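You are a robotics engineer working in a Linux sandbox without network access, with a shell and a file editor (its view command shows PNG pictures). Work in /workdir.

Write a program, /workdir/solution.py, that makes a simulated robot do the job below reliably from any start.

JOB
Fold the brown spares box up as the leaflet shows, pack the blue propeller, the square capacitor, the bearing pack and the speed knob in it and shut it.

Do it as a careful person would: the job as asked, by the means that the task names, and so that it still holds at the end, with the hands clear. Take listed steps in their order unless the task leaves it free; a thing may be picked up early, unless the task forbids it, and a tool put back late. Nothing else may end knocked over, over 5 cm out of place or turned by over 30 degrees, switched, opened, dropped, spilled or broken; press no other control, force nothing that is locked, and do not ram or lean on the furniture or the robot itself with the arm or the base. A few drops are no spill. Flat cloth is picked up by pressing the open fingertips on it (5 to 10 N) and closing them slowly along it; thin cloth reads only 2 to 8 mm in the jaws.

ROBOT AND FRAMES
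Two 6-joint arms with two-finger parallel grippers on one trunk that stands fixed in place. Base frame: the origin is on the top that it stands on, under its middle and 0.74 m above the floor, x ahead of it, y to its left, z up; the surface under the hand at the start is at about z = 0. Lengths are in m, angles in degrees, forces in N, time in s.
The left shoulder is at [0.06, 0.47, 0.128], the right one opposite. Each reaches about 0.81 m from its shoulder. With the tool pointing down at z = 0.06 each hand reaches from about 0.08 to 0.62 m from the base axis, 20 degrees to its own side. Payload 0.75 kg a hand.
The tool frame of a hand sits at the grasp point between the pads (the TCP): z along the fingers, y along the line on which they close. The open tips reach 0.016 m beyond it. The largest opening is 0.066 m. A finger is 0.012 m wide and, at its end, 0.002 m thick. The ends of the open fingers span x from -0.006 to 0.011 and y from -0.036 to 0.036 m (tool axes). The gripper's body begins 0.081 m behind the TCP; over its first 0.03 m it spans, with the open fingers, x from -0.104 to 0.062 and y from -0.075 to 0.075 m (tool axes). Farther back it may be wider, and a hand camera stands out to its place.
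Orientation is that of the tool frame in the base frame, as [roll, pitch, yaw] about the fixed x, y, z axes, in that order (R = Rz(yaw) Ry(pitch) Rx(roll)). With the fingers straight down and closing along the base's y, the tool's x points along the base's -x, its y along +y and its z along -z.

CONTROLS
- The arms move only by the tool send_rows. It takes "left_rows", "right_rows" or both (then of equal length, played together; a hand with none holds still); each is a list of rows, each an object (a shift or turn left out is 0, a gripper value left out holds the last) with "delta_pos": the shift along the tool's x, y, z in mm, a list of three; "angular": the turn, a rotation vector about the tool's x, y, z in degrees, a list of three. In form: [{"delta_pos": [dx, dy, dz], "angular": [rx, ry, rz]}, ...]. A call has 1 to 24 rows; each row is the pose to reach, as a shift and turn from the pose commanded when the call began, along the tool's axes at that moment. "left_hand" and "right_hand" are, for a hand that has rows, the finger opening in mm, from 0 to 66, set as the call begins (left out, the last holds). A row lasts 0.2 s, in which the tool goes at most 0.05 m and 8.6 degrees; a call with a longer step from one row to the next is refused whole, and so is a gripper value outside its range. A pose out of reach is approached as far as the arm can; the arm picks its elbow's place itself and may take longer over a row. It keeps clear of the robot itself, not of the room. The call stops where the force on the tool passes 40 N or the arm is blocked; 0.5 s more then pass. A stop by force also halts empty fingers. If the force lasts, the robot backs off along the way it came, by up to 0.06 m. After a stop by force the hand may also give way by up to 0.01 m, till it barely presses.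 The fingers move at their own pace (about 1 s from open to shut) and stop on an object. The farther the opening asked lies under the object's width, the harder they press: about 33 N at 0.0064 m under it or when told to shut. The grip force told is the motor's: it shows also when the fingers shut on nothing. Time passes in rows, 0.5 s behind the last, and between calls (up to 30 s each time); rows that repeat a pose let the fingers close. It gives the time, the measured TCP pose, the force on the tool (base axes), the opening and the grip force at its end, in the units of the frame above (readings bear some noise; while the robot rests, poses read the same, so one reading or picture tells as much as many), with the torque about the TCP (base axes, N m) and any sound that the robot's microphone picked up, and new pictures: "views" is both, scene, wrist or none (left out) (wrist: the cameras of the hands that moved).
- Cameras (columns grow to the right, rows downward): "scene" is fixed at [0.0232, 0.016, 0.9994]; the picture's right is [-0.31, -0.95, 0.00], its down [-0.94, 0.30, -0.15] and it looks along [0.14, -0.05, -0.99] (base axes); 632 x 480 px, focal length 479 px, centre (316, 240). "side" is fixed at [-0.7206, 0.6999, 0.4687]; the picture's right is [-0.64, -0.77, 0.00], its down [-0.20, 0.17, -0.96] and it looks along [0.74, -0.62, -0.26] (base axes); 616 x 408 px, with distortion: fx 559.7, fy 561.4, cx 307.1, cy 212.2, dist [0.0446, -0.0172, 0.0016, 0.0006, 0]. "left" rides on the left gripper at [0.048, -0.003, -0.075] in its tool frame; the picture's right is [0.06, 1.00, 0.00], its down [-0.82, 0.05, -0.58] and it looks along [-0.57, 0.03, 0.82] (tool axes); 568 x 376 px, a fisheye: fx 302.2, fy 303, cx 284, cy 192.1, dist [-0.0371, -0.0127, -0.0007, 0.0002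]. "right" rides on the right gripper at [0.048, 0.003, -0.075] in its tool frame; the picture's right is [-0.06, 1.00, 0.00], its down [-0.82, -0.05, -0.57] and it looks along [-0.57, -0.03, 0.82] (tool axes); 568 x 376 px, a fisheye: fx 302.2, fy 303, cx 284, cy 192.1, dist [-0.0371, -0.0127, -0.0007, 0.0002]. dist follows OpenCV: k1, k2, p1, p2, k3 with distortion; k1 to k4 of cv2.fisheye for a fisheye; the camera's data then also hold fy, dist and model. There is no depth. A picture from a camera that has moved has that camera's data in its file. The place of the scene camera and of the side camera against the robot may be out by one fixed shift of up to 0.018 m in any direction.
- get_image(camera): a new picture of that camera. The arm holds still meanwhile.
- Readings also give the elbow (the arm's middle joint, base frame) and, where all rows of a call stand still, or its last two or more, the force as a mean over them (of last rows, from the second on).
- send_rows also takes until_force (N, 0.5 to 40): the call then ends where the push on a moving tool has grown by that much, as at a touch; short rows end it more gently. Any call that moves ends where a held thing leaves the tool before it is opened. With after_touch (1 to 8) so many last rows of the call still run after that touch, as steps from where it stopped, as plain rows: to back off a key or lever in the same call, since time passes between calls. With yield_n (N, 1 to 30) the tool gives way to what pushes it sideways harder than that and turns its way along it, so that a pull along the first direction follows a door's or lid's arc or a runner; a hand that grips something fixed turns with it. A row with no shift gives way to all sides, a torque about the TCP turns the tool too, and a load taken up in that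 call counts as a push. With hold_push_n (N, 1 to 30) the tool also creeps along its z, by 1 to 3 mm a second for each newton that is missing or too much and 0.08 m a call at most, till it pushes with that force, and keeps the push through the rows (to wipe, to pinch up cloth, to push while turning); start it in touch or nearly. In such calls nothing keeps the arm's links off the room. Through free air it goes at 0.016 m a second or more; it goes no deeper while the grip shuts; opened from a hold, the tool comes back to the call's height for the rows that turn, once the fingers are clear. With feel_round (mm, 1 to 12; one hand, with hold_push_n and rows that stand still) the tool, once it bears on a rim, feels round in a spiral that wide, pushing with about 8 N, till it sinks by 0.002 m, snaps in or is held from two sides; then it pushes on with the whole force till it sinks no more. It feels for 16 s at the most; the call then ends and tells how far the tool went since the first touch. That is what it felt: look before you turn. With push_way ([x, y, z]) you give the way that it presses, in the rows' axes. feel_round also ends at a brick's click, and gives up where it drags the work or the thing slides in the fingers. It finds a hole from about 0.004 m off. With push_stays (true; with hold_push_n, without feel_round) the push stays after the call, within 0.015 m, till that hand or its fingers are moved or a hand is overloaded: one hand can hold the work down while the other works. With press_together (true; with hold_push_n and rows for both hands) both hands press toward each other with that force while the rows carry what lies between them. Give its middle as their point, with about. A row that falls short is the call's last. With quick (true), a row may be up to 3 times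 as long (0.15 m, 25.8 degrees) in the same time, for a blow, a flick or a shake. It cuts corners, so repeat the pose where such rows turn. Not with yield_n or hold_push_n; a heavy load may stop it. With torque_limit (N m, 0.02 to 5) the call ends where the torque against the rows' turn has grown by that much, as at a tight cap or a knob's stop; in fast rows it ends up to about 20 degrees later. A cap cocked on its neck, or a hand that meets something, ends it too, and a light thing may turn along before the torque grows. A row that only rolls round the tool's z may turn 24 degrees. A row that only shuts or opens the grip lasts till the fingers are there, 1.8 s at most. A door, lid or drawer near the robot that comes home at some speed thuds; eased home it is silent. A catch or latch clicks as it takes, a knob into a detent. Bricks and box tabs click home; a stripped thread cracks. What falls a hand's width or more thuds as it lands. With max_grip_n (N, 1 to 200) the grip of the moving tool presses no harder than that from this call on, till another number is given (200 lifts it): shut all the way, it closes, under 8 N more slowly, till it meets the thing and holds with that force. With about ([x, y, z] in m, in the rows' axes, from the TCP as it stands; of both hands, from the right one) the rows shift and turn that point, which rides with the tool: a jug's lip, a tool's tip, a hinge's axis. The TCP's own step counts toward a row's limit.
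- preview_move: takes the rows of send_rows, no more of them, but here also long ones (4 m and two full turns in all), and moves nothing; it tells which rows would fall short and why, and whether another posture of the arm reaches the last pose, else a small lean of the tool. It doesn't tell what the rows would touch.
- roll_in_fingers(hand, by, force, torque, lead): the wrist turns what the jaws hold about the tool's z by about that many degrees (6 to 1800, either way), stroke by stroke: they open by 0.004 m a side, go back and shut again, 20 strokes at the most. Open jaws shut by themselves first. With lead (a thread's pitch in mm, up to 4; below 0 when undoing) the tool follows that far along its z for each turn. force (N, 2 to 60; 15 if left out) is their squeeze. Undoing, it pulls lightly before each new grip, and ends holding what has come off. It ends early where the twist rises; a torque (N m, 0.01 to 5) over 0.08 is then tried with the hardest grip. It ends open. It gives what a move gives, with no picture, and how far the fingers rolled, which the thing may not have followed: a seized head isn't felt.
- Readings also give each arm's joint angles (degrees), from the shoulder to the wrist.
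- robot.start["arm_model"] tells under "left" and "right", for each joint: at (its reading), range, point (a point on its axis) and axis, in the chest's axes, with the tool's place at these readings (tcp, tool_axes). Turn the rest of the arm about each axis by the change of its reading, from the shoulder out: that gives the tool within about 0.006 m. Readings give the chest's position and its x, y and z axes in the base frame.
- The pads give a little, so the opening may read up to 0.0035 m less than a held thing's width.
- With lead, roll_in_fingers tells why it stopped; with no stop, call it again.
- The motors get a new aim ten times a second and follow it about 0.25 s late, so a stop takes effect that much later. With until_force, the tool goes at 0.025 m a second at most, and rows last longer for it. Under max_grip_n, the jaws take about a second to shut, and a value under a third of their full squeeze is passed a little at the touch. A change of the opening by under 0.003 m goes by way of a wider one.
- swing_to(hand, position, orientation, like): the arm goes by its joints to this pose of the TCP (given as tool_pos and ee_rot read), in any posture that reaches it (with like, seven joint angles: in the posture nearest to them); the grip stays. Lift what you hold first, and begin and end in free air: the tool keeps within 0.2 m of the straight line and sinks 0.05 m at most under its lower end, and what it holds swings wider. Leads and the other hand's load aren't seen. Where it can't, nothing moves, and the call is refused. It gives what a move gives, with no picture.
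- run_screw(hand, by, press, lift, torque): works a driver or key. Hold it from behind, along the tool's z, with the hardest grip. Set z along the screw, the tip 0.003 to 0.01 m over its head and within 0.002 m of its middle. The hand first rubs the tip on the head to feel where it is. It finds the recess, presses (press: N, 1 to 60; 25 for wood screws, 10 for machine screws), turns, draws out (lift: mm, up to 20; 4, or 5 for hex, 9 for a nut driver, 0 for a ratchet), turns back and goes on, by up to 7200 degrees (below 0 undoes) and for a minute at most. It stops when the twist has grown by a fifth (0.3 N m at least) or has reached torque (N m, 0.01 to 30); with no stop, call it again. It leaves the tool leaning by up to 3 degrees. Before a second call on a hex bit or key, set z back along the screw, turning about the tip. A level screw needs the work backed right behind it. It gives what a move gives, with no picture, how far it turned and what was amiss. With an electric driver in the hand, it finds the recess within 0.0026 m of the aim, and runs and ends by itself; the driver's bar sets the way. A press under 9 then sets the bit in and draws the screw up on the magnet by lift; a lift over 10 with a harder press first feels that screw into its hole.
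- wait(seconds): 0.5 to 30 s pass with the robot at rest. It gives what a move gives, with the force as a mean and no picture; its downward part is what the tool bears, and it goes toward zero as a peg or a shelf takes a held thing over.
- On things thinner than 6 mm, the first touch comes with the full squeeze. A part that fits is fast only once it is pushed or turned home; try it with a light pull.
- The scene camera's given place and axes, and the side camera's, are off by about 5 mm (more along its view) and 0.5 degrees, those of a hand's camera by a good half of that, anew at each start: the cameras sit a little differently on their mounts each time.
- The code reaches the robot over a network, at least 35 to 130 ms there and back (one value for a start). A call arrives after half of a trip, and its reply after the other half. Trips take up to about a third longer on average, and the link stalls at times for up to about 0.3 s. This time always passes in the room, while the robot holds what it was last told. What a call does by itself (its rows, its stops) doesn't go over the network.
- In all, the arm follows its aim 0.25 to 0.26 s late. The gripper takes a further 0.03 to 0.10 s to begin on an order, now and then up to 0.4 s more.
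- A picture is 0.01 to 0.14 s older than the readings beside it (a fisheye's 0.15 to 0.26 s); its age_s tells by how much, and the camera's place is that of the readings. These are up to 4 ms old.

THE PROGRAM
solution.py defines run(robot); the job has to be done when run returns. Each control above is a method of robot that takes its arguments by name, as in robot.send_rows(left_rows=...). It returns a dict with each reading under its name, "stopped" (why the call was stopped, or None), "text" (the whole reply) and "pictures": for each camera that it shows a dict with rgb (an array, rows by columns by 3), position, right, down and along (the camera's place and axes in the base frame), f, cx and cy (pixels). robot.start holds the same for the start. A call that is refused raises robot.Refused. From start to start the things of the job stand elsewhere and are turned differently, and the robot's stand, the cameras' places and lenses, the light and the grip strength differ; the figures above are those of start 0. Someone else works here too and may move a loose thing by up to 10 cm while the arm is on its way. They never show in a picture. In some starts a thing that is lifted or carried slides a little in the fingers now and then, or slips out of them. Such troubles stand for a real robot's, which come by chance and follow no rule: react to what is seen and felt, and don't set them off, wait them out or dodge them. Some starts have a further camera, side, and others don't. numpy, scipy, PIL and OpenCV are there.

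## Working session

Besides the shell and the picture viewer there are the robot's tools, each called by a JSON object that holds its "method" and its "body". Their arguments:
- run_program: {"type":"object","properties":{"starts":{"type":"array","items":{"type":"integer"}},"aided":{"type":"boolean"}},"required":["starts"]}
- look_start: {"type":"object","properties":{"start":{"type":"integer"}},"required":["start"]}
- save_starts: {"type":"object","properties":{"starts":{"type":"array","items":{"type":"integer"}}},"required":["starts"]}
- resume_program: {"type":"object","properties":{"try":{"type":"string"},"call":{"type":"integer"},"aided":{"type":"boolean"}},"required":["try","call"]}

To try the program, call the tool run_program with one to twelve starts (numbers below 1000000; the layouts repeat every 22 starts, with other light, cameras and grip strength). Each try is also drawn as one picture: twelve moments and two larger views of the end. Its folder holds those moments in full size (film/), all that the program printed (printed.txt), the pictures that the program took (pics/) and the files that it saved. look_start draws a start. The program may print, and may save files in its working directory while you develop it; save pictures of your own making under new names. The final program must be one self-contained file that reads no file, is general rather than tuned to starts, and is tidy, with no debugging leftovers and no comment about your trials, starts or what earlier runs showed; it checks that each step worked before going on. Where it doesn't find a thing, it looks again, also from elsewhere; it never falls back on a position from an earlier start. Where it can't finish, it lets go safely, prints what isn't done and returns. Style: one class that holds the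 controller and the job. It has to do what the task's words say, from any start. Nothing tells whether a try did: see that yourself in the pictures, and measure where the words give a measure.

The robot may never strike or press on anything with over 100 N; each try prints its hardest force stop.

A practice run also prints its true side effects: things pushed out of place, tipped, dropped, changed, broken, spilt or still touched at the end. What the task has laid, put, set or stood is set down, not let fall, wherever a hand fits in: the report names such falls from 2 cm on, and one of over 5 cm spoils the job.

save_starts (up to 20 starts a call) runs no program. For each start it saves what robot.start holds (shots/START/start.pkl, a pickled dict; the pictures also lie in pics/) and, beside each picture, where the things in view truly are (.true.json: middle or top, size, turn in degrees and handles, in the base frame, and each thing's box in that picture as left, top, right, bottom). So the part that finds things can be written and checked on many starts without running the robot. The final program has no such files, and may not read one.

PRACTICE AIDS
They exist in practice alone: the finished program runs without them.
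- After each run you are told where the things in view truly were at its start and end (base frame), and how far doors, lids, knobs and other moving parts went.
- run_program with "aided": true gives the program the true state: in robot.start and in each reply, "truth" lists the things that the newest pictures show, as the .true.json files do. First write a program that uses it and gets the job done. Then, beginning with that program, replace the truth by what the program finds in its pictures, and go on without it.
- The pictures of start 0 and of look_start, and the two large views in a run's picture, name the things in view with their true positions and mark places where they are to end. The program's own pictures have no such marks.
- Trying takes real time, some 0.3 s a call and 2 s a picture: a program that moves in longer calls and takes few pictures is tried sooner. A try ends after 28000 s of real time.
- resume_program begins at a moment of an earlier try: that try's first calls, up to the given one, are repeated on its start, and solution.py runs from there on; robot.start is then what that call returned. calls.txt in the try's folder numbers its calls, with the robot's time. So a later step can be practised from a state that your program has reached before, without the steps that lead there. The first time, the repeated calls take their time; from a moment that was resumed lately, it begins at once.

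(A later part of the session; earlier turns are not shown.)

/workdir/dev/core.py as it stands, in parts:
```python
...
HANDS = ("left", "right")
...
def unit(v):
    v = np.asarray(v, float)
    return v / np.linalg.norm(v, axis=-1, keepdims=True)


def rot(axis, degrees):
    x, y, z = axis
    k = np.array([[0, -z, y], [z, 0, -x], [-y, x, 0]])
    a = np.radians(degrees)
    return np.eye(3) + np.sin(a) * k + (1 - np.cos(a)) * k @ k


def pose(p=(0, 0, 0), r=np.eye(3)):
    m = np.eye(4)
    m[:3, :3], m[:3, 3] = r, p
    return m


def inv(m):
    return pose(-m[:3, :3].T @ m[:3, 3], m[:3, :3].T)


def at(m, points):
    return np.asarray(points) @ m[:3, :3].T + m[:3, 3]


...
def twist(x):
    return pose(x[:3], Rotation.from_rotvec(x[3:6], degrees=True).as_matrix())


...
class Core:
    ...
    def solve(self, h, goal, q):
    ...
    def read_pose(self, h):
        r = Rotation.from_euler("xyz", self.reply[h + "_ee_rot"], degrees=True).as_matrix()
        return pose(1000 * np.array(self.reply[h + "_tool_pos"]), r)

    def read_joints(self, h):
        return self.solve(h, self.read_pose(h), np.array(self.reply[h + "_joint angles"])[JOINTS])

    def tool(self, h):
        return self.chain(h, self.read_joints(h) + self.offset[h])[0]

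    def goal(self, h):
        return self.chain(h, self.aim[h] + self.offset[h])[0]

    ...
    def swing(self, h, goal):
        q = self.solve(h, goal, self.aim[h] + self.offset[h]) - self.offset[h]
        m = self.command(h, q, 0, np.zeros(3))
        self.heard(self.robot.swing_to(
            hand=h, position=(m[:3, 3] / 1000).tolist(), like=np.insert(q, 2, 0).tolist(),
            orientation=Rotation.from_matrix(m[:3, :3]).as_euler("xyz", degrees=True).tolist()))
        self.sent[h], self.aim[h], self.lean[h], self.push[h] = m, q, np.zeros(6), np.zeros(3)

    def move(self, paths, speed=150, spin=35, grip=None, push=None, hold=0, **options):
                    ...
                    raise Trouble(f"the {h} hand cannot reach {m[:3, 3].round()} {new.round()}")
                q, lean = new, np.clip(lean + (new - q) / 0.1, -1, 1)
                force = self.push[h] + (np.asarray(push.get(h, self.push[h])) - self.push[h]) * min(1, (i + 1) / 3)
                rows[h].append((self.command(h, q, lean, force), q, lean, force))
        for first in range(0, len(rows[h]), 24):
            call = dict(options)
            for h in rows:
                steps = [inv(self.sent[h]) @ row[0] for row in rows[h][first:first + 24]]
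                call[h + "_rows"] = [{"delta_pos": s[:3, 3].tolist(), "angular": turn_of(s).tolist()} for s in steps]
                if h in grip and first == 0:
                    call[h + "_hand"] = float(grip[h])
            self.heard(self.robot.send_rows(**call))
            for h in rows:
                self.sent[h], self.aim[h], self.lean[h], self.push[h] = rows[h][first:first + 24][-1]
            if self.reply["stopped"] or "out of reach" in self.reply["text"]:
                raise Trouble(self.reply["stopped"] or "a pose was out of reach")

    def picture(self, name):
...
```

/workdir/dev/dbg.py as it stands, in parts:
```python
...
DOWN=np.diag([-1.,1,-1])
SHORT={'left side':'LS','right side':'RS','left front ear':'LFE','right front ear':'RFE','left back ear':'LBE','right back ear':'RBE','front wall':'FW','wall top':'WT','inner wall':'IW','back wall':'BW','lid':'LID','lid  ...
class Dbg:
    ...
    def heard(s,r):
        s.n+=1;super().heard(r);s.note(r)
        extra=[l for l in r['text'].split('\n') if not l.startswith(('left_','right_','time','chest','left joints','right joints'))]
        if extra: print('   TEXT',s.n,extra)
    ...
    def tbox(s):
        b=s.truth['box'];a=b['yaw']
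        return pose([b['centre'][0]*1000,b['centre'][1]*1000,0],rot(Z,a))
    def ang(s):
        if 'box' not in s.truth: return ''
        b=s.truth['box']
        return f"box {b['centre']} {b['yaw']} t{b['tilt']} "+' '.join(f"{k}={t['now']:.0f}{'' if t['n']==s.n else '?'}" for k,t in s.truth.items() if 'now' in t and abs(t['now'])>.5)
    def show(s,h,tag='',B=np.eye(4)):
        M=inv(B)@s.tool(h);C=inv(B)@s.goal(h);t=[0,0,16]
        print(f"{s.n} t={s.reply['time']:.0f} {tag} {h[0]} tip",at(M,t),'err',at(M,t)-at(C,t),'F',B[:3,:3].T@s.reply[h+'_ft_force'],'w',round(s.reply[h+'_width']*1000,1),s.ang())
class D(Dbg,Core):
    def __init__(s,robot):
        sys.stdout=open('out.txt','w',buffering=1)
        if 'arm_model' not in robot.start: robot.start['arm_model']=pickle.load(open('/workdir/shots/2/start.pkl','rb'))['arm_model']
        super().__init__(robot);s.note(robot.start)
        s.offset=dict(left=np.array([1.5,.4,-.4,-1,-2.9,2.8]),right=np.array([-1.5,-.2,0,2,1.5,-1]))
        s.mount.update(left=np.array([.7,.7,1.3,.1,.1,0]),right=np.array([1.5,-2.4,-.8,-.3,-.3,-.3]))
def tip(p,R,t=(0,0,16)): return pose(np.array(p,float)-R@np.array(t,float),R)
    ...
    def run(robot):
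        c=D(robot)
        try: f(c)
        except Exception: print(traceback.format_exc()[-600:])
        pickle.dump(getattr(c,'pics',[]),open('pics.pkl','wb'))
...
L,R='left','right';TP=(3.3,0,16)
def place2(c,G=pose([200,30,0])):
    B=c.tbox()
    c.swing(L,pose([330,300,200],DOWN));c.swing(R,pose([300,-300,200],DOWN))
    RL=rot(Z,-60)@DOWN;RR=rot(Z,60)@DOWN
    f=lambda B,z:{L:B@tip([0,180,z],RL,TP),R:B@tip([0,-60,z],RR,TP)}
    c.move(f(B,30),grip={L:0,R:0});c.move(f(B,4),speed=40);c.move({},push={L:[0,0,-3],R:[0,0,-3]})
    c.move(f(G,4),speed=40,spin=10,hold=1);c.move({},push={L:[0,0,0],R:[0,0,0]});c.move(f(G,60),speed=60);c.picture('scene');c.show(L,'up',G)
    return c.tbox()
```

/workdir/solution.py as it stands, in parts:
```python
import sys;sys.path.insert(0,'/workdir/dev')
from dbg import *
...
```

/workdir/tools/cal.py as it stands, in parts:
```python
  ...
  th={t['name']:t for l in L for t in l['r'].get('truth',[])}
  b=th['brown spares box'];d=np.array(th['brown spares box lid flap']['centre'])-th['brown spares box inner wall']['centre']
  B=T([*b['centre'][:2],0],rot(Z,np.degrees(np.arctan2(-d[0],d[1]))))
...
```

```bash
cd /workdir && cat > tools/dry.py <<'E'
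# kinematic dry run of solution.py: python3 tools/dry.py [start] [x y yaw of box]
import sys,os;sys.path[:0]=['/workdir','/workdir/dev']
from dbg import *
st=pickle.load(open(f'/workdir/shots/{sys.argv[1] if len(sys.argv)>1 else 2}/start.pkl','rb'))
b=[float(a) for a in sys.argv[2:5]] or [200,30,0]
st['truth']=[dict(name='brown spares box',centre=[b[0]/1000,b[1]/1000,0],yaw=b[2],tilt=0)]+[dict(name=k,now=0,centre=[0,0,0]) for k in SHORT]
class Fake:
    start=st
    class Refused(Exception): pass
    def __init__(s): s.k=Core(s);s.r=dict(st);s.P=dict(s.k.sent);s.q=dict(s.k.aim)
    def put(s,h,M):
        s.P[h]=M;s.q[h]=s.k.solve(h,M,s.q[h]);s.r=dict(s.r)
        s.r.update({h+'_tool_pos':M[:3,3]/1000,h+'_ee_rot':Rotation.from_matrix(M[:3,:3]).as_euler('xyz',degrees=True),h+'_joint angles':np.insert(s.q[h],2,0)})
    def swing_to(s,hand,position,orientation,like): s.put(hand,pose(np.array(position)*1000,Rotation.from_euler('xyz',orientation,degrees=True).as_matrix()));return s.r
    def send_rows(s,**k):
        for h in HANDS:
            if h+'_rows' in k: r=k[h+'_rows'][-1];s.put(h,s.P[h]@twist(np.r_[r['delta_pos'],r['angular']]));n=len(k[h+'_rows'])
            if h+'_hand' in k: s.r[h+'_width']=k[h+'_hand']/1000
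        s.r['time']+=.2*n+.6;return s.r
    def wait(s,seconds): return s.r
    def get_image(s,camera): return st
os.makedirs('/tmp/dry',exist_ok=True);os.chdir('/tmp/dry')
import solution;solution.run(Fake());sys.stdout=sys.__stdout__
print(''.join(open('out.txt').readlines()[-6:]) if 'Trouble' in open('out.txt').read() or 'Error' in open('out.txt').read() else 'dry ok')
E
python3 - <<'E'
s=open('dev/dbg.py').read()
i=s.index('def place2')
s=s[:i]+'''def place2(c,G=pose([200,30,0])):
    c.swing(L,pose([330,300,200],DOWN));c.swing(R,pose([300,-300,200],DOWN))
    RL=rot(Z,-60)@DOWN;RR=rot(Z,60)@DOWN
    f=lambda B,z:{L:B@tip([0,180,z],RL,TP),R:B@tip([0,-60,z],RR,TP)}
    for k in range(2):
        B=c.tbox();d={h:(f(G,0)[h]-f(B,0)[h])[:3,3] for h in HANDS}
        c.move(f(B,20),grip={L:0,R:0});c.move(f(B,3),speed=40);c.move({},push={L:[0,0,-8],R:[0,0,-8]})
        c.move(f(G,3),speed=30,spin=10,hold=1,push={h:unit(d[h])*4-8*Z for h in HANDS});c.show(L,'d',G);c.show(R,'d',G);c.move({},push={L:[0,0,0],R:[0,0,0]});c.move(f(G,30),speed=60);c.picture('scene');c.show(L,'up',G)
    c.move({L:G@tip([100,180,60],RL,TP)})
    return c.tbox()
'''
open('dev/dbg.py','w').write(s)
s=open('solution.py').read()
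s=s.replace("""    c.swing(L,pose([330,300,200],DOWN));c.swing(R,pose([300,-300,200],DOWN))
    B=c.tbox()
""","    B=place2(c)\n").replace(",55,",",20,")
open('solution.py','w').write(s)
E
python3 tools/dry.py
```

```text
    u, s, vh = gufunc(a, signature=signature)
               ~~~~~~^^^^^^^^^^^^^^^^^^^^^^^^
    raise LinAlgError("SVD did not converge")
numpy.linalg.LinAlgError: SVD did not converge

/workdir/dev/core.py:18: RuntimeWarning: invalid value encountered in divide
  return v / np.linalg.norm(v, axis=-1, keepdims=True)
numpy/linalg/_linalg.py:2431: RuntimeWarning: invalid value encountered in det
  r = _umath_linalg.det(a, signature=signature)
```

```bash
cd /workdir && sed -i 's|return v / np.linalg.norm(v, axis=-1, keepdims=True)|return v / (np.linalg.norm(v, axis=-1, keepdims=True) + 1e-12)|' dev/core.py && sed -i 's/^        B=c.tbox();d=\(.*\)$/        B=c.tbox();d=\1\n        if max(map(np.linalg.norm,d.values()))<8: break/' dev/dbg.py && python3 tools/dry.py
```

```text
dry ok
```

{"method": "run_program", "body": {"starts": [2], "aided": true}}

```text
start 2: the program ran to its end; ended at 169 s after 98 calls; force stops 0; side effects: spares box is still touched; picture: runs/013_start2/film.png
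truly, at the start (base frame, m): brown spares box middle [0.233, -0.007, 0.002], turned -15.0 degrees; blue propeller middle [0.119, -0.202, 0.011], turned 91.0 degrees; brown spares box inside top [0.233, -0.006, 0.003], turned -15.0 degrees; square capacitor middle [0.235, -0.353, 0.009], turned -11.0 degrees; bearing pack middle [0.166, -0.294, 0.009], turned 126.0 degrees; speed knob middle [0.279, -0.294, 0.009], turned 113.0 degrees; brown spares box lid flap middle [0.307, 0.278, 0.002], turned to 0.0 degrees (shut 90.0, open 0.0); brown spares box inner wall middle [0.193, -0.16, 0.002], turned to -0.0 degrees (shut 90.0, open 0.0); brown spares box right front ear middle [0.313, -0.137, 0.002], turned to -0.0 degrees (shut 90.0, open 0.0); brown spares box wall top middle [0.2, -0.134, 0.002], turned to -0.0 degrees (shut 90.0, open 0.0); brown spares box front wall middle [0.206, -0.107, 0.002], turned to -0.0 degrees (shut 90.0, open 0.0); brown spares box lid middle [0.283, 0.188, 0.002], turned to -0.0 degrees (shut 90.0, open 0.0); brown spares box right lid wing middle [0.381, 0.165, 0.002], turned to 0.0 degrees (shut 90.0, open 0.0); brown spares box left lid wing middle [0.187, 0.216, 0.002], turned to 0.0 degrees (shut 90.0, open 0.0)
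truly, at the end (base frame, m): brown spares box middle [0.194, 0.031, 0.002], turned -2.0 degrees; blue propeller middle [0.12, -0.199, 0.01], turned 90.0 degrees; brown spares box inside top [0.194, 0.033, 0.003], turned -2.0 degrees; square capacitor middle [0.235, -0.353, 0.009], turned -11.0 degrees; bearing pack middle [0.166, -0.294, 0.009], turned 126.0 degrees; speed knob middle [0.279, -0.294, 0.009], turned 113.0 degrees; brown spares box right side middle [0.304, 0.027, 0.002], turned to 0.4 degrees (shut 90.0, open 0.0); brown spares box back wall middle [0.197, 0.134, 0.002], turned to 0.2 degrees (shut 90.0, open 0.0); brown spares box right back ear middle [0.308, 0.13, 0.002], turned to 0.1 degrees (shut 90.0, open 0.0); brown spares box left side middle [0.083, 0.035, 0.002], turned to 0.3 degrees (shut 90.0, open 0.0); brown spares box front wall middle [0.19, -0.072, 0.002], turned to 0.3 degrees (shut 90.0, open 0.0); brown spares box left back ear middle [0.087, 0.138, 0.002], turned to 0.1 degrees (shut 90.0, open 0.0); brown spares box right front ear middle [0.3, -0.078, 0.002], turned to 0.0 degrees (shut 90.0, open 0.0); brown spares box wall top middle [0.189, -0.1, 0.002], turned to -0.0 degrees (shut 90.0, open 0.0); brown spares box left front ear middle [0.079, -0.07, 0.002], turned to 0.2 degrees (shut 90.0, open 0.0); brown spares box inner wall middle [0.188, -0.126, 0.002], turned to -0.0 degrees (shut 90.0, open 0.0)
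truly, parts that move: brown spares box lid flap turns from 90 (shut) to 0 (open) degrees: 0 at the start, 0 to 0.4 on the way, 0.4 at the end; brown spares box inner wall turns from 90 (shut) to 0 (open) degrees: -0 at the start, -0 to -0 on the way, -0 at the end; brown spares box right front ear turns from 90 (shut) to 0 (open) degrees: -0 at the start, -0 to -0 on the way, 0 at the end; brown spares box wall top turns from 90 (shut) to 0 (open) degrees: -0 at the start, -0 to -0 on the way, -0 at the end; brown spares box front wall turns from 90 (shut) to 0 (open) degrees: -0 at the start, -0 to 0.4 on the way, 0.3 at the end; brown spares box lid turns from 90 (shut) to 0 (open) degrees: -0 at the start, -0 to -0 on the way, -0 at the end; brown spares box right lid wing turns from 90 (shut) to 0 (open) degrees: 0 at the start, 0 to 0.3 on the way, 0.3 at the end; brown spares box left lid wing turns from 90 (shut) to 0 (open) degrees: 0 at the start, 0 to 0.5 on the way, 0.5 at the end
```

```bash
/workdir/tools/o
```

```text
== 013_start2
6 t=12 d l tip [  3.6 178.5   3.5] err [1.9 1.4 0.5] F [ 5.9 -3.9  8.2] w 0.0 box [0.207, 0.027, 0.002] -4.0 t0 
6 t=12 d r tip [  3.1 -58.6   3.4] err [ 1.5 -1.5  0.4] F [ 1.5 -8.  12. ] w 0.0 box [0.207, 0.027, 0.002] -4.0 t0 
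9 t=15 up l tip [  1.5 177.8  29.5] err [-0.1  0.7 -0.5] F [-1.   0.8 -3.6] w 0.0 box [0.207, 0.027, 0.002] -3.0 t0 
13 t=20 d l tip [  2.2 178.9   3.5] err [0.6 1.8 0.5] F [ 5.8 -1.1  8. ] w 0.0 box [0.202, 0.029, 0.002] -2.0 t0 
13 t=20 d r tip [  3.7 -58.4   3.8] err [ 2.  -1.2  0.8] F [ 3.3 -7.2 10.8] w 0.0 box [0.202, 0.029, 0.002] -2.0 t0 
16 t=22 up l tip [  1.2 177.9  29.1] err [-0.4  0.7 -0.9] F [-0.1  1.  -3.5] w 0.0 box [0.201, 0.03, 0.002] -1.0 t0 
20 t=29 hold r tip [-10.9  23.4   8.3] err [-0.5  0.7  0.4] F [ 0.1  0.1 23.3] w 0.0 box [0.201, 0.03, 0.002] -1.0 t0 
down 20 4 [140.6  19.6   1.3] [ 2.7 -0.9  7.2] 0.2 [0.201, 0.03, 0.002] -1.0
scoop [135.2  19.7   1.3] [ 6.9 -2.8 -0.1] 0.2 [0.201, 0.03, 0.002] -1.0
lift [135.   19.6   3.2] [ 7.8 -2.7 -2.7] 2.5 [0.201, 0.03, 0.002] -1.0
lift [135.   19.6   3.4] [ 6.7 -1.8 -3.4] 2.8 [0.201, 0.03, 0.002] -1.0
lift [135.1  19.5   3.9] [ 6.2 -1.4 -4.5] 3.3 [0.201, 0.03, 0.002] -1.0
lift [135.   19.8   5.7] [ 6.3  0.4 -4.9] 5.6 [0.201, 0.03, 0.002] -1.0
lift [118.9  11.9  11.7] [ 0.6 -0.8 -2.2] 0.4 [0.201, 0.03, 0.002] -1.0
lift [119.   11.7  16.8] [ 4.3 -4.2 -2.1] 0.4 [0.201, 0.03, 0.002] -1.0
down 20 8 [141.2  19.9   0.9] [ 1.9 -1.6  5.6] 0.4 [0.201, 0.03, 0.002] -1.0
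scoop [135.2  20.8   1.3] [11.7 -3.3  2.8] 0.3 [0.201, 0.03, 0.002] -1.0
lift [134.7  20.8   4.2] [10.5 -0.4 -1.6] 4.1 [0.201, 0.03, 0.002] -1.0
lift [134.6  20.7   4.4] [ 5.8  3.6 -3.4] 4.4 [0.201, 0.03, 0.002] -1.0
lift [134.6  20.8   5. ] [ 9.4  1.9 -2.9] 4.9 [0.201, 0.03, 0.002] -1.0
lift [134.6  21.    5.8] [ 8.5  1.5 -4.3] 5.9 [0.201, 0.03, 0.002] -1.0
lift [134.   20.9   8.5] [ 9.3  1.7 -4.8] 8.9 [0.201, 0.03, 0.002] -1.0
lift [109.7   7.3  15.2] [ 6.4 -7.9 -3. ] 0.0 [0.201, 0.03, 0.002] -1.0
down 20 14 [142.1  20.1   1.1] [ 1.3 -1.6  6.3] 0.0 [0.201, 0.03, 0.002] -1.0
scoop [133.8  20.3   1.3] [15.6 -0.7  1.8] 0.1 [0.2, 0.03, 0.002] -1.0
lift [128.8  19.4   2.4] [ 8.7  6.9 -3.3] 1.5 [0.195, 0.031, 0.002] -2.0
lift [128.5  19.2   2.8] [10.   5.8 -3. ] 2.0 [0.195, 0.031, 0.002] -2.0
lift [128.3  19.3   3.5] [10.3  4.5 -4. ] 2.8 [0.194, 0.031, 0.002] -2.0
lift [127.8  19.3   5.2] [12.1  3.  -3.9] 4.7 [0.194, 0.031, 0.002] -2.0
lift [104.4   5.1  11.7] [10.5 -5.  -2.7] 0.4 [0.193, 0.031, 0.002] -2.0
lift [103.9   5.9  12. ] [12.2 -6.2 -5. ] 0.4 [0.193, 0.031, 0.002] -2.0
push [101.9  18.2  23.6] [ 5.  -7.2 -1.1] 0.4 [0.193, 0.031, 0.002] -2.0
free [139.7  21.8  11. ] [-6.3  6.2 -0.4] 0.4 [0.193, 0.031, 0.002] -2.0
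wait [141.9  21.   10.9] [-2.   2.7  1. ] 0.4 [0.193, 0.031, 0.002] -2.0
push [87.5 19.8 33.7] [ 5.8 -6.5 -0.3] 0.4 [0.193, 0.031, 0.002] -2.0
free [122.1  21.   16.1] [-4.6  6.8 -0.9] 0.4 [0.193, 0.031, 0.002] -2.0
wait [124.4  20.   16.2] [-1.7  2.9  0.4] 0.4 [0.193, 0.031, 0.002] -2.0
push [72.2 20.6 28.8] [ 2.8 -3.6 -2.7] 0.4 [0.193, 0.031, 0.002] -2.0
free [107.6  21.6  13.4] [-4.1  5.9  0.4] 0.4 [0.193, 0.031, 0.002] -2.0
wait [110.1  20.6  13.3] [-1.6  2.5 -0.6] 0.4 [0.194, 0.031, 0.002] -2.0
push [59.7 19.9 20.5] [ 4.2 -6.3 -1.8] 0.4 [0.194, 0.031, 0.002] -2.0
free [95.3 21.1 10. ] [-5.2  6.   0.3] 0.4 [0.194, 0.031, 0.002] -2.0
wait [97.4 20.3  9.9] [-1.6  1.1  0.3] 0.4 [0.194, 0.031, 0.002] -2.0
02:17:27
```

```bash
cd /workdir
cat > solution.py <<'E'
import sys;sys.path.insert(0,'/workdir/dev')
from dbg import *
@runner
def run(c):
    B=place2(c);W=B[:3,:3]
    Rh=rot(X,30)@rot(Z,90)@DOWN
    c.move({R:B@tip([105,-30,40],Rh,TP)},grip={R:0})
    c.move({R:B@tip([105,-30,6],Rh,TP)},speed=40);c.move({},push={R:[0,0,-12]});c.show(R,'hold',B)
    F=(3.3,31,16.5)
    def log(t,h=L): c.picture('scene');print(t,at(inv(B)@c.tool(h),F),at(c.tool(h)-c.goal(h),F),W.T@c.reply[h+'_ft_force'],c.ang())
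    Rs=rot(X,30)@DOWN
    P=lambda a,r,x=105:B@tip([x,75.7+r*np.cos(np.radians(a)),r*np.sin(np.radians(a))],Rs,F)
    c.move({L:P(20,70)},grip={L:66})
    for top in (12,20,30,42):
        c.move({L:P(0,63)},speed=40)
        c.move({L:P(0,56)},speed=20,push={L:W@[0,-1,-1]});c.move({},push={L:W@[0,-4,-1]});log('scoop')
        c.move({L:[P(a,56) for a in np.linspace(0,top,5)[1:]]},speed=15,push={L:W@[0,-4,-.5]});log(f'lift {top}')
        c.move({L:P(top,66)},push={L:[0,0,0]},speed=20);log('free')
        if c.truth['RBE']['now']>4: break
    c.move({L:P(0,63)},speed=40);c.move({L:P(0,45)},speed=30);log('under')
    for a,r in ((30,35),(60,35),(90,35),(110,35),(130,35)):
        c.move({L:[P(a-20,r),P(a,r)]},speed=40);log('push')
        c.move({L:P(max(a-60,0),r+(25 if a<70 else 0))},speed=60);log('free')
        c.heard(c.robot.wait(seconds=20));log('wait')
    c.move({L:P(45,120)})
    c.move({},push={R:[0,0,0]});c.move({R:B@tip([105,-30,40],Rh,TP)})
    F=(3.3,-31,16.5);Rs=rot(X,30)@DOWN
    P=lambda a,r:B@tip([0,-79.2-r*np.cos(np.radians(a)),r*np.sin(np.radians(a))],Rs,F)
    c.move({R:P(20,115)},grip={R:66})
    Rh=rot(X,-20)@rot(Z,-90)@DOWN
    c.move({L:B@tip([0,20,60],Rh,TP)},grip={L:0})
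    c.move({L:B@tip([0,-20,5],Rh,TP)},speed=40);c.move({},push={L:[0,0,-15]})
    c.move({R:P(0,107)},speed=40)
    c.move({R:P(0,100)},speed=20,push={R:W@[0,1,-1]});c.move({},push={R:W@[0,8,-1]});log('scoop',R)
    for a in (4,8,12,16,20,25,30,35):
        c.move({R:P(a,100)},speed=15,push={R:W@rot(X,-a)@[0,8,0]});log(f'lift {a}',R)
    c.move({R:P(a,115)},push={R:[0,0,0]},speed=20);log('free',R)
E
sed -i '0,/Rs=rot(X,30)@DOWN/s//Rs=rot(X,-30)@DOWN/' solution.py; python3 tools/dry.py
```

```text
dry ok
```

{"method": "run_program", "body": {"starts": [2], "aided": true}}

```text
start 2: the program ran to its end; ended at 208 s after 95 calls; force stops 1, the hardest at 40 N; side effects: spares box is still touched; picture: runs/014_start2/film.png
truly, at the start (base frame, m): brown spares box middle [0.233, -0.007, 0.002], turned -15.0 degrees; blue propeller middle [0.119, -0.202, 0.011], turned 91.0 degrees; brown spares box inside top [0.233, -0.006, 0.003], turned -15.0 degrees; square capacitor middle [0.235, -0.353, 0.009], turned -11.0 degrees; bearing pack middle [0.166, -0.294, 0.009], turned 126.0 degrees; speed knob middle [0.279, -0.294, 0.009], turned 113.0 degrees; brown spares box lid flap middle [0.307, 0.278, 0.002], turned to 0.0 degrees (shut 90.0, open 0.0); brown spares box inner wall middle [0.193, -0.16, 0.002], turned to -0.0 degrees (shut 90.0, open 0.0); brown spares box right front ear middle [0.313, -0.137, 0.002], turned to -0.0 degrees (shut 90.0, open 0.0); brown spares box wall top middle [0.2, -0.134, 0.002], turned to -0.0 degrees (shut 90.0, open 0.0); brown spares box front wall middle [0.206, -0.107, 0.002], turned to -0.0 degrees (shut 90.0, open 0.0); brown spares box lid middle [0.283, 0.188, 0.002], turned to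 -0.0 degrees (shut 90.0, open 0.0); brown spares box right lid wing middle [0.381, 0.165, 0.002], turned to 0.0 degrees (shut 90.0, open 0.0); brown spares box left lid wing middle [0.187, 0.216, 0.002], turned to 0.0 degrees (shut 90.0, open 0.0)
truly, at the end (base frame, m): brown spares box middle [0.202, 0.027, 0.002], turned -2.0 degrees; blue propeller middle [0.12, -0.199, 0.01], turned 90.0 degrees; brown spares box inside top [0.202, 0.029, 0.003], turned -2.0 degrees; square capacitor middle [0.235, -0.353, 0.009], turned -11.0 degrees; bearing pack middle [0.166, -0.294, 0.009], turned 126.0 degrees; speed knob middle [0.279, -0.294, 0.009], turned 113.0 degrees; brown spares box inner wall middle [0.198, -0.13, 0.002], turned to -0.0 degrees (shut 90.0, open 0.0); brown spares box wall top middle [0.198, -0.103, 0.002], turned to -0.0 degrees (shut 90.0, open 0.0); brown spares box front wall middle [0.199, -0.076, 0.002], turned to 0.0 degrees (shut 90.0, open 0.0); brown spares box left side middle [0.091, 0.03, 0.002], turned to 0.2 degrees (shut 90.0, open 0.0); brown spares box right side middle [0.313, 0.024, 0.002], turned to 0.0 degrees (shut 90.0, open 0.0); brown spares box back wall middle [0.205, 0.13, 0.002], turned to 0.0 degrees (shut 90.0, open 0.0); brown spares box right front ear middle [0.31, -0.081, 0.002], turned to 0.2 degrees (shut 90.0, open 0.0); brown spares box left front ear middle [0.089, -0.075, 0.002], turned to 0.0 degrees (shut 90.0, open 0.0); brown spares box left back ear middle [0.095, 0.133, 0.002], turned to 0.0 degrees (shut 90.0, open 0.0); brown spares box right back ear middle [0.315, 0.127, 0.002], turned to 0.8 degrees (shut 90.0, open 0.0)
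truly, parts that move: brown spares box lid flap turns from 90 (shut) to 0 (open) degrees: 0 at the start, 0 to 0.4 on the way, 0.3 at the end; brown spares box inner wall turns from 90 (shut) to 0 (open) degrees: -0 at the start, -0 to -0 on the way, -0 at the end; brown spares box right front ear turns from 90 (shut) to 0 (open) degrees: -0 at the start, -0 to 0.2 on the way, 0.2 at the end; brown spares box wall top turns from 90 (shut) to 0 (open) degrees: -0 at the start, -0 to -0 on the way, -0 at the end; brown spares box front wall turns from 90 (shut) to 0 (open) degrees: -0 at the start, -0 to 0.1 on the way, 0 at the end; brown spares box lid turns from 90 (shut) to 0 (open) degrees: -0 at the start, -0 to 0.6 on the way, 0 at the end; brown spares box right lid wing turns from 90 (shut) to 0 (open) degrees: 0 at the start, -0.6 to 0.2 on the way, 0 at the end; brown spares box left lid wing turns from 90 (shut) to 0 (open) degrees: 0 at the start, 0 to 0.4 on the way, 0.4 at the end
```

```bash
/workdir/tools/o | tail -n +11
```

```text
free [104.2 140.   12.7] [-0.8 -0.3 -1. ] [ 3.3 -3.4 -1.4] box [0.201, 0.03, 0.002] -1.0 t0 
scoop [108.  132.5   4.6] [3.  0.7 4.6] [-6.5 13.6 13.7] box [0.201, 0.03, 0.002] -1.0 t0 
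lift 20 [100.5 123.6  18.3] [-4.5 -4.7 -0.9] [ 0.7  0.7 -3.6] box [0.201, 0.03, 0.002] -1.0 t0 
free [104.2 138.2  21.7] [-0.7  0.5 -0.9] [ 4.5 -4.  -0.8] box [0.201, 0.03, 0.002] -1.0 t0 
scoop [108.4 132.6   4.4] [3.4 0.8 4.4] [-5.5 12.3 13.8] box [0.202, 0.03, 0.002] -1.0 t0 
lift 30 [100.5 120.   27.7] [-4.6 -4.1 -0.3] [ 0.1  0.8 -3.7] box [0.202, 0.03, 0.002] -1.0 t0 
free [106.1 133.6  31.9] [ 1.2  0.7 -1.1] [ 4.4 -2.5 -1.2] box [0.202, 0.03, 0.002] -1.0 t0 
scoop [107.4 131.9   4.6] [2.4 0.2 4.6] [-5.1 12.8 12.5] box [0.202, 0.03, 0.002] -1.0 t0 
lift 42 [100.7 113.2  37.3] [-4.4 -4.  -0.2] [-0.2  0.2 -4.4] box [0.202, 0.03, 0.002] -1.0 t0 
free [104.4 124.7  43.2] [-0.6 -0.  -0.9] [ 2.6 -4.  -1.3] box [0.202, 0.03, 0.002] -1.0 t0 
under [107.9 127.7   1.9] [3.  7.  1.9] [-6.8 13.2 11. ] box [0.202, 0.03, 0.002] -1.0 t0 LID=1 RW=-1
push [108.2 123.    9. ] [ 3.5 16.9 -8.5] [-2.7 12.3 -3.8] box [0.202, 0.03, 0.002] -1.0 t0 LID=1 RW=-1 RBE=8
free [104.8 130.7   4.5] [-0.3 -5.   4.5] [ 2.7 -5.6  0.9] box [0.202, 0.03, 0.002] -1.0 t0 RBE=1
wait [104.5 133.1   4.7] [-0.6 -2.6  4.7] [ 0.4 -2.8  1.8] box [0.202, 0.03, 0.002] -1.0 t0 RBE=1
push [104.2  94.4  28.3] [-0.8  1.2 -2. ] [-3.5  3.8 -1.2] box [0.202, 0.03, 0.002] -1.0 t0 RBE=1
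free [104.9 130.5   4.7] [-0.2 -5.2  4.7] [ 3.1 -5.   2.7] box [0.202, 0.03, 0.002] -1.0 t0 RBE=1
wait [104.7 132.8   4.7] [-0.3 -2.9  4.7] [ 0.6 -3.1  1.5] box [0.202, 0.03, 0.002] -1.0 t0 RBE=1
push [103.8  76.8  33.5] [-1.2  1.1 -1.5] [-2.8  5.8  0.5] box [0.202, 0.03, 0.002] -1.0 t0 RBE=1
free [105.6 106.4  16.9] [ 0.6  0.4 -0.6] [ 4.2 -3.6 -1.1] box [0.202, 0.03, 0.002] -1.0 t0 RBE=1
wait [105.1 108.4  17.6] [0.2 2.3 0.1] [ 0.7 -1.8 -1.3] box [0.202, 0.03, 0.002] -1.0 t0 RBE=1
push [103.9  65.   31.5] [-1.1  1.3 -1.4] [-3.5  3.9  0.4] box [0.202, 0.03, 0.002] -1.0 t0 RBE=1
free [104.6  97.8  26.6] [-0.4 -0.4 -0.2] [ 3.2 -3.5 -1.3] box [0.202, 0.03, 0.002] -1.0 t0 RBE=1
wait [104.  100.2  26.7] [-1.   2.  -0.1] [ 2.5 -1.6 -1.6] box [0.202, 0.03, 0.002] -1.0 t0 RBE=1
push [104.2  54.4  25.3] [-0.8  1.3 -1.6] [-3.3  4.4 -0.9] box [0.202, 0.03, 0.002] -1.0 t0 RBE=1
free [104.9  87.5  32. ] [-0.1 -0.2 -0.9] [ 3.5 -4.4 -1.2] box [0.202, 0.03, 0.002] -1.0 t0 RBE=1
wait [104.3  89.3  32.8] [-0.7  1.6 -0.1] [ 2.4 -2.2 -0.3] box [0.202, 0.03, 0.002] -1.0 t0 RBE=1
   TEXT 95 ['stops so far: 1, the hardest at 40 N', 'stopped in row 3 (right hand): the force on the tool passed its limit at 40 N (the readings are from after the stop); the commanded pose is now the measured one']
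Traceback (most recent call last):
  File "/workdir/dev/dbg.py", line 39, in run
    try: f(c)
         ~^^^
  File "solution.py", line 34, in run
    c.move({R:P(0,100)},speed=20,push={R:W@[0,1,-1]});c.move({},push={R:W@[0,8,-1]});log('scoop',R)
    ~~~~~~^^^^^^^^^^^^^^^^^^^^^^^^^^^^^^^^^^^^^^^^^^^
  File "/workdir/dev/core.py", line 204, in move
    raise Trouble(self.reply["stopped"] or "a pose was out of reach")
core.Trouble: stopped in row 3 (right hand): the force on the tool passed its limit at 40 N (the readings are from after the stop); the commanded pose is now the measured one

02:21:49
```

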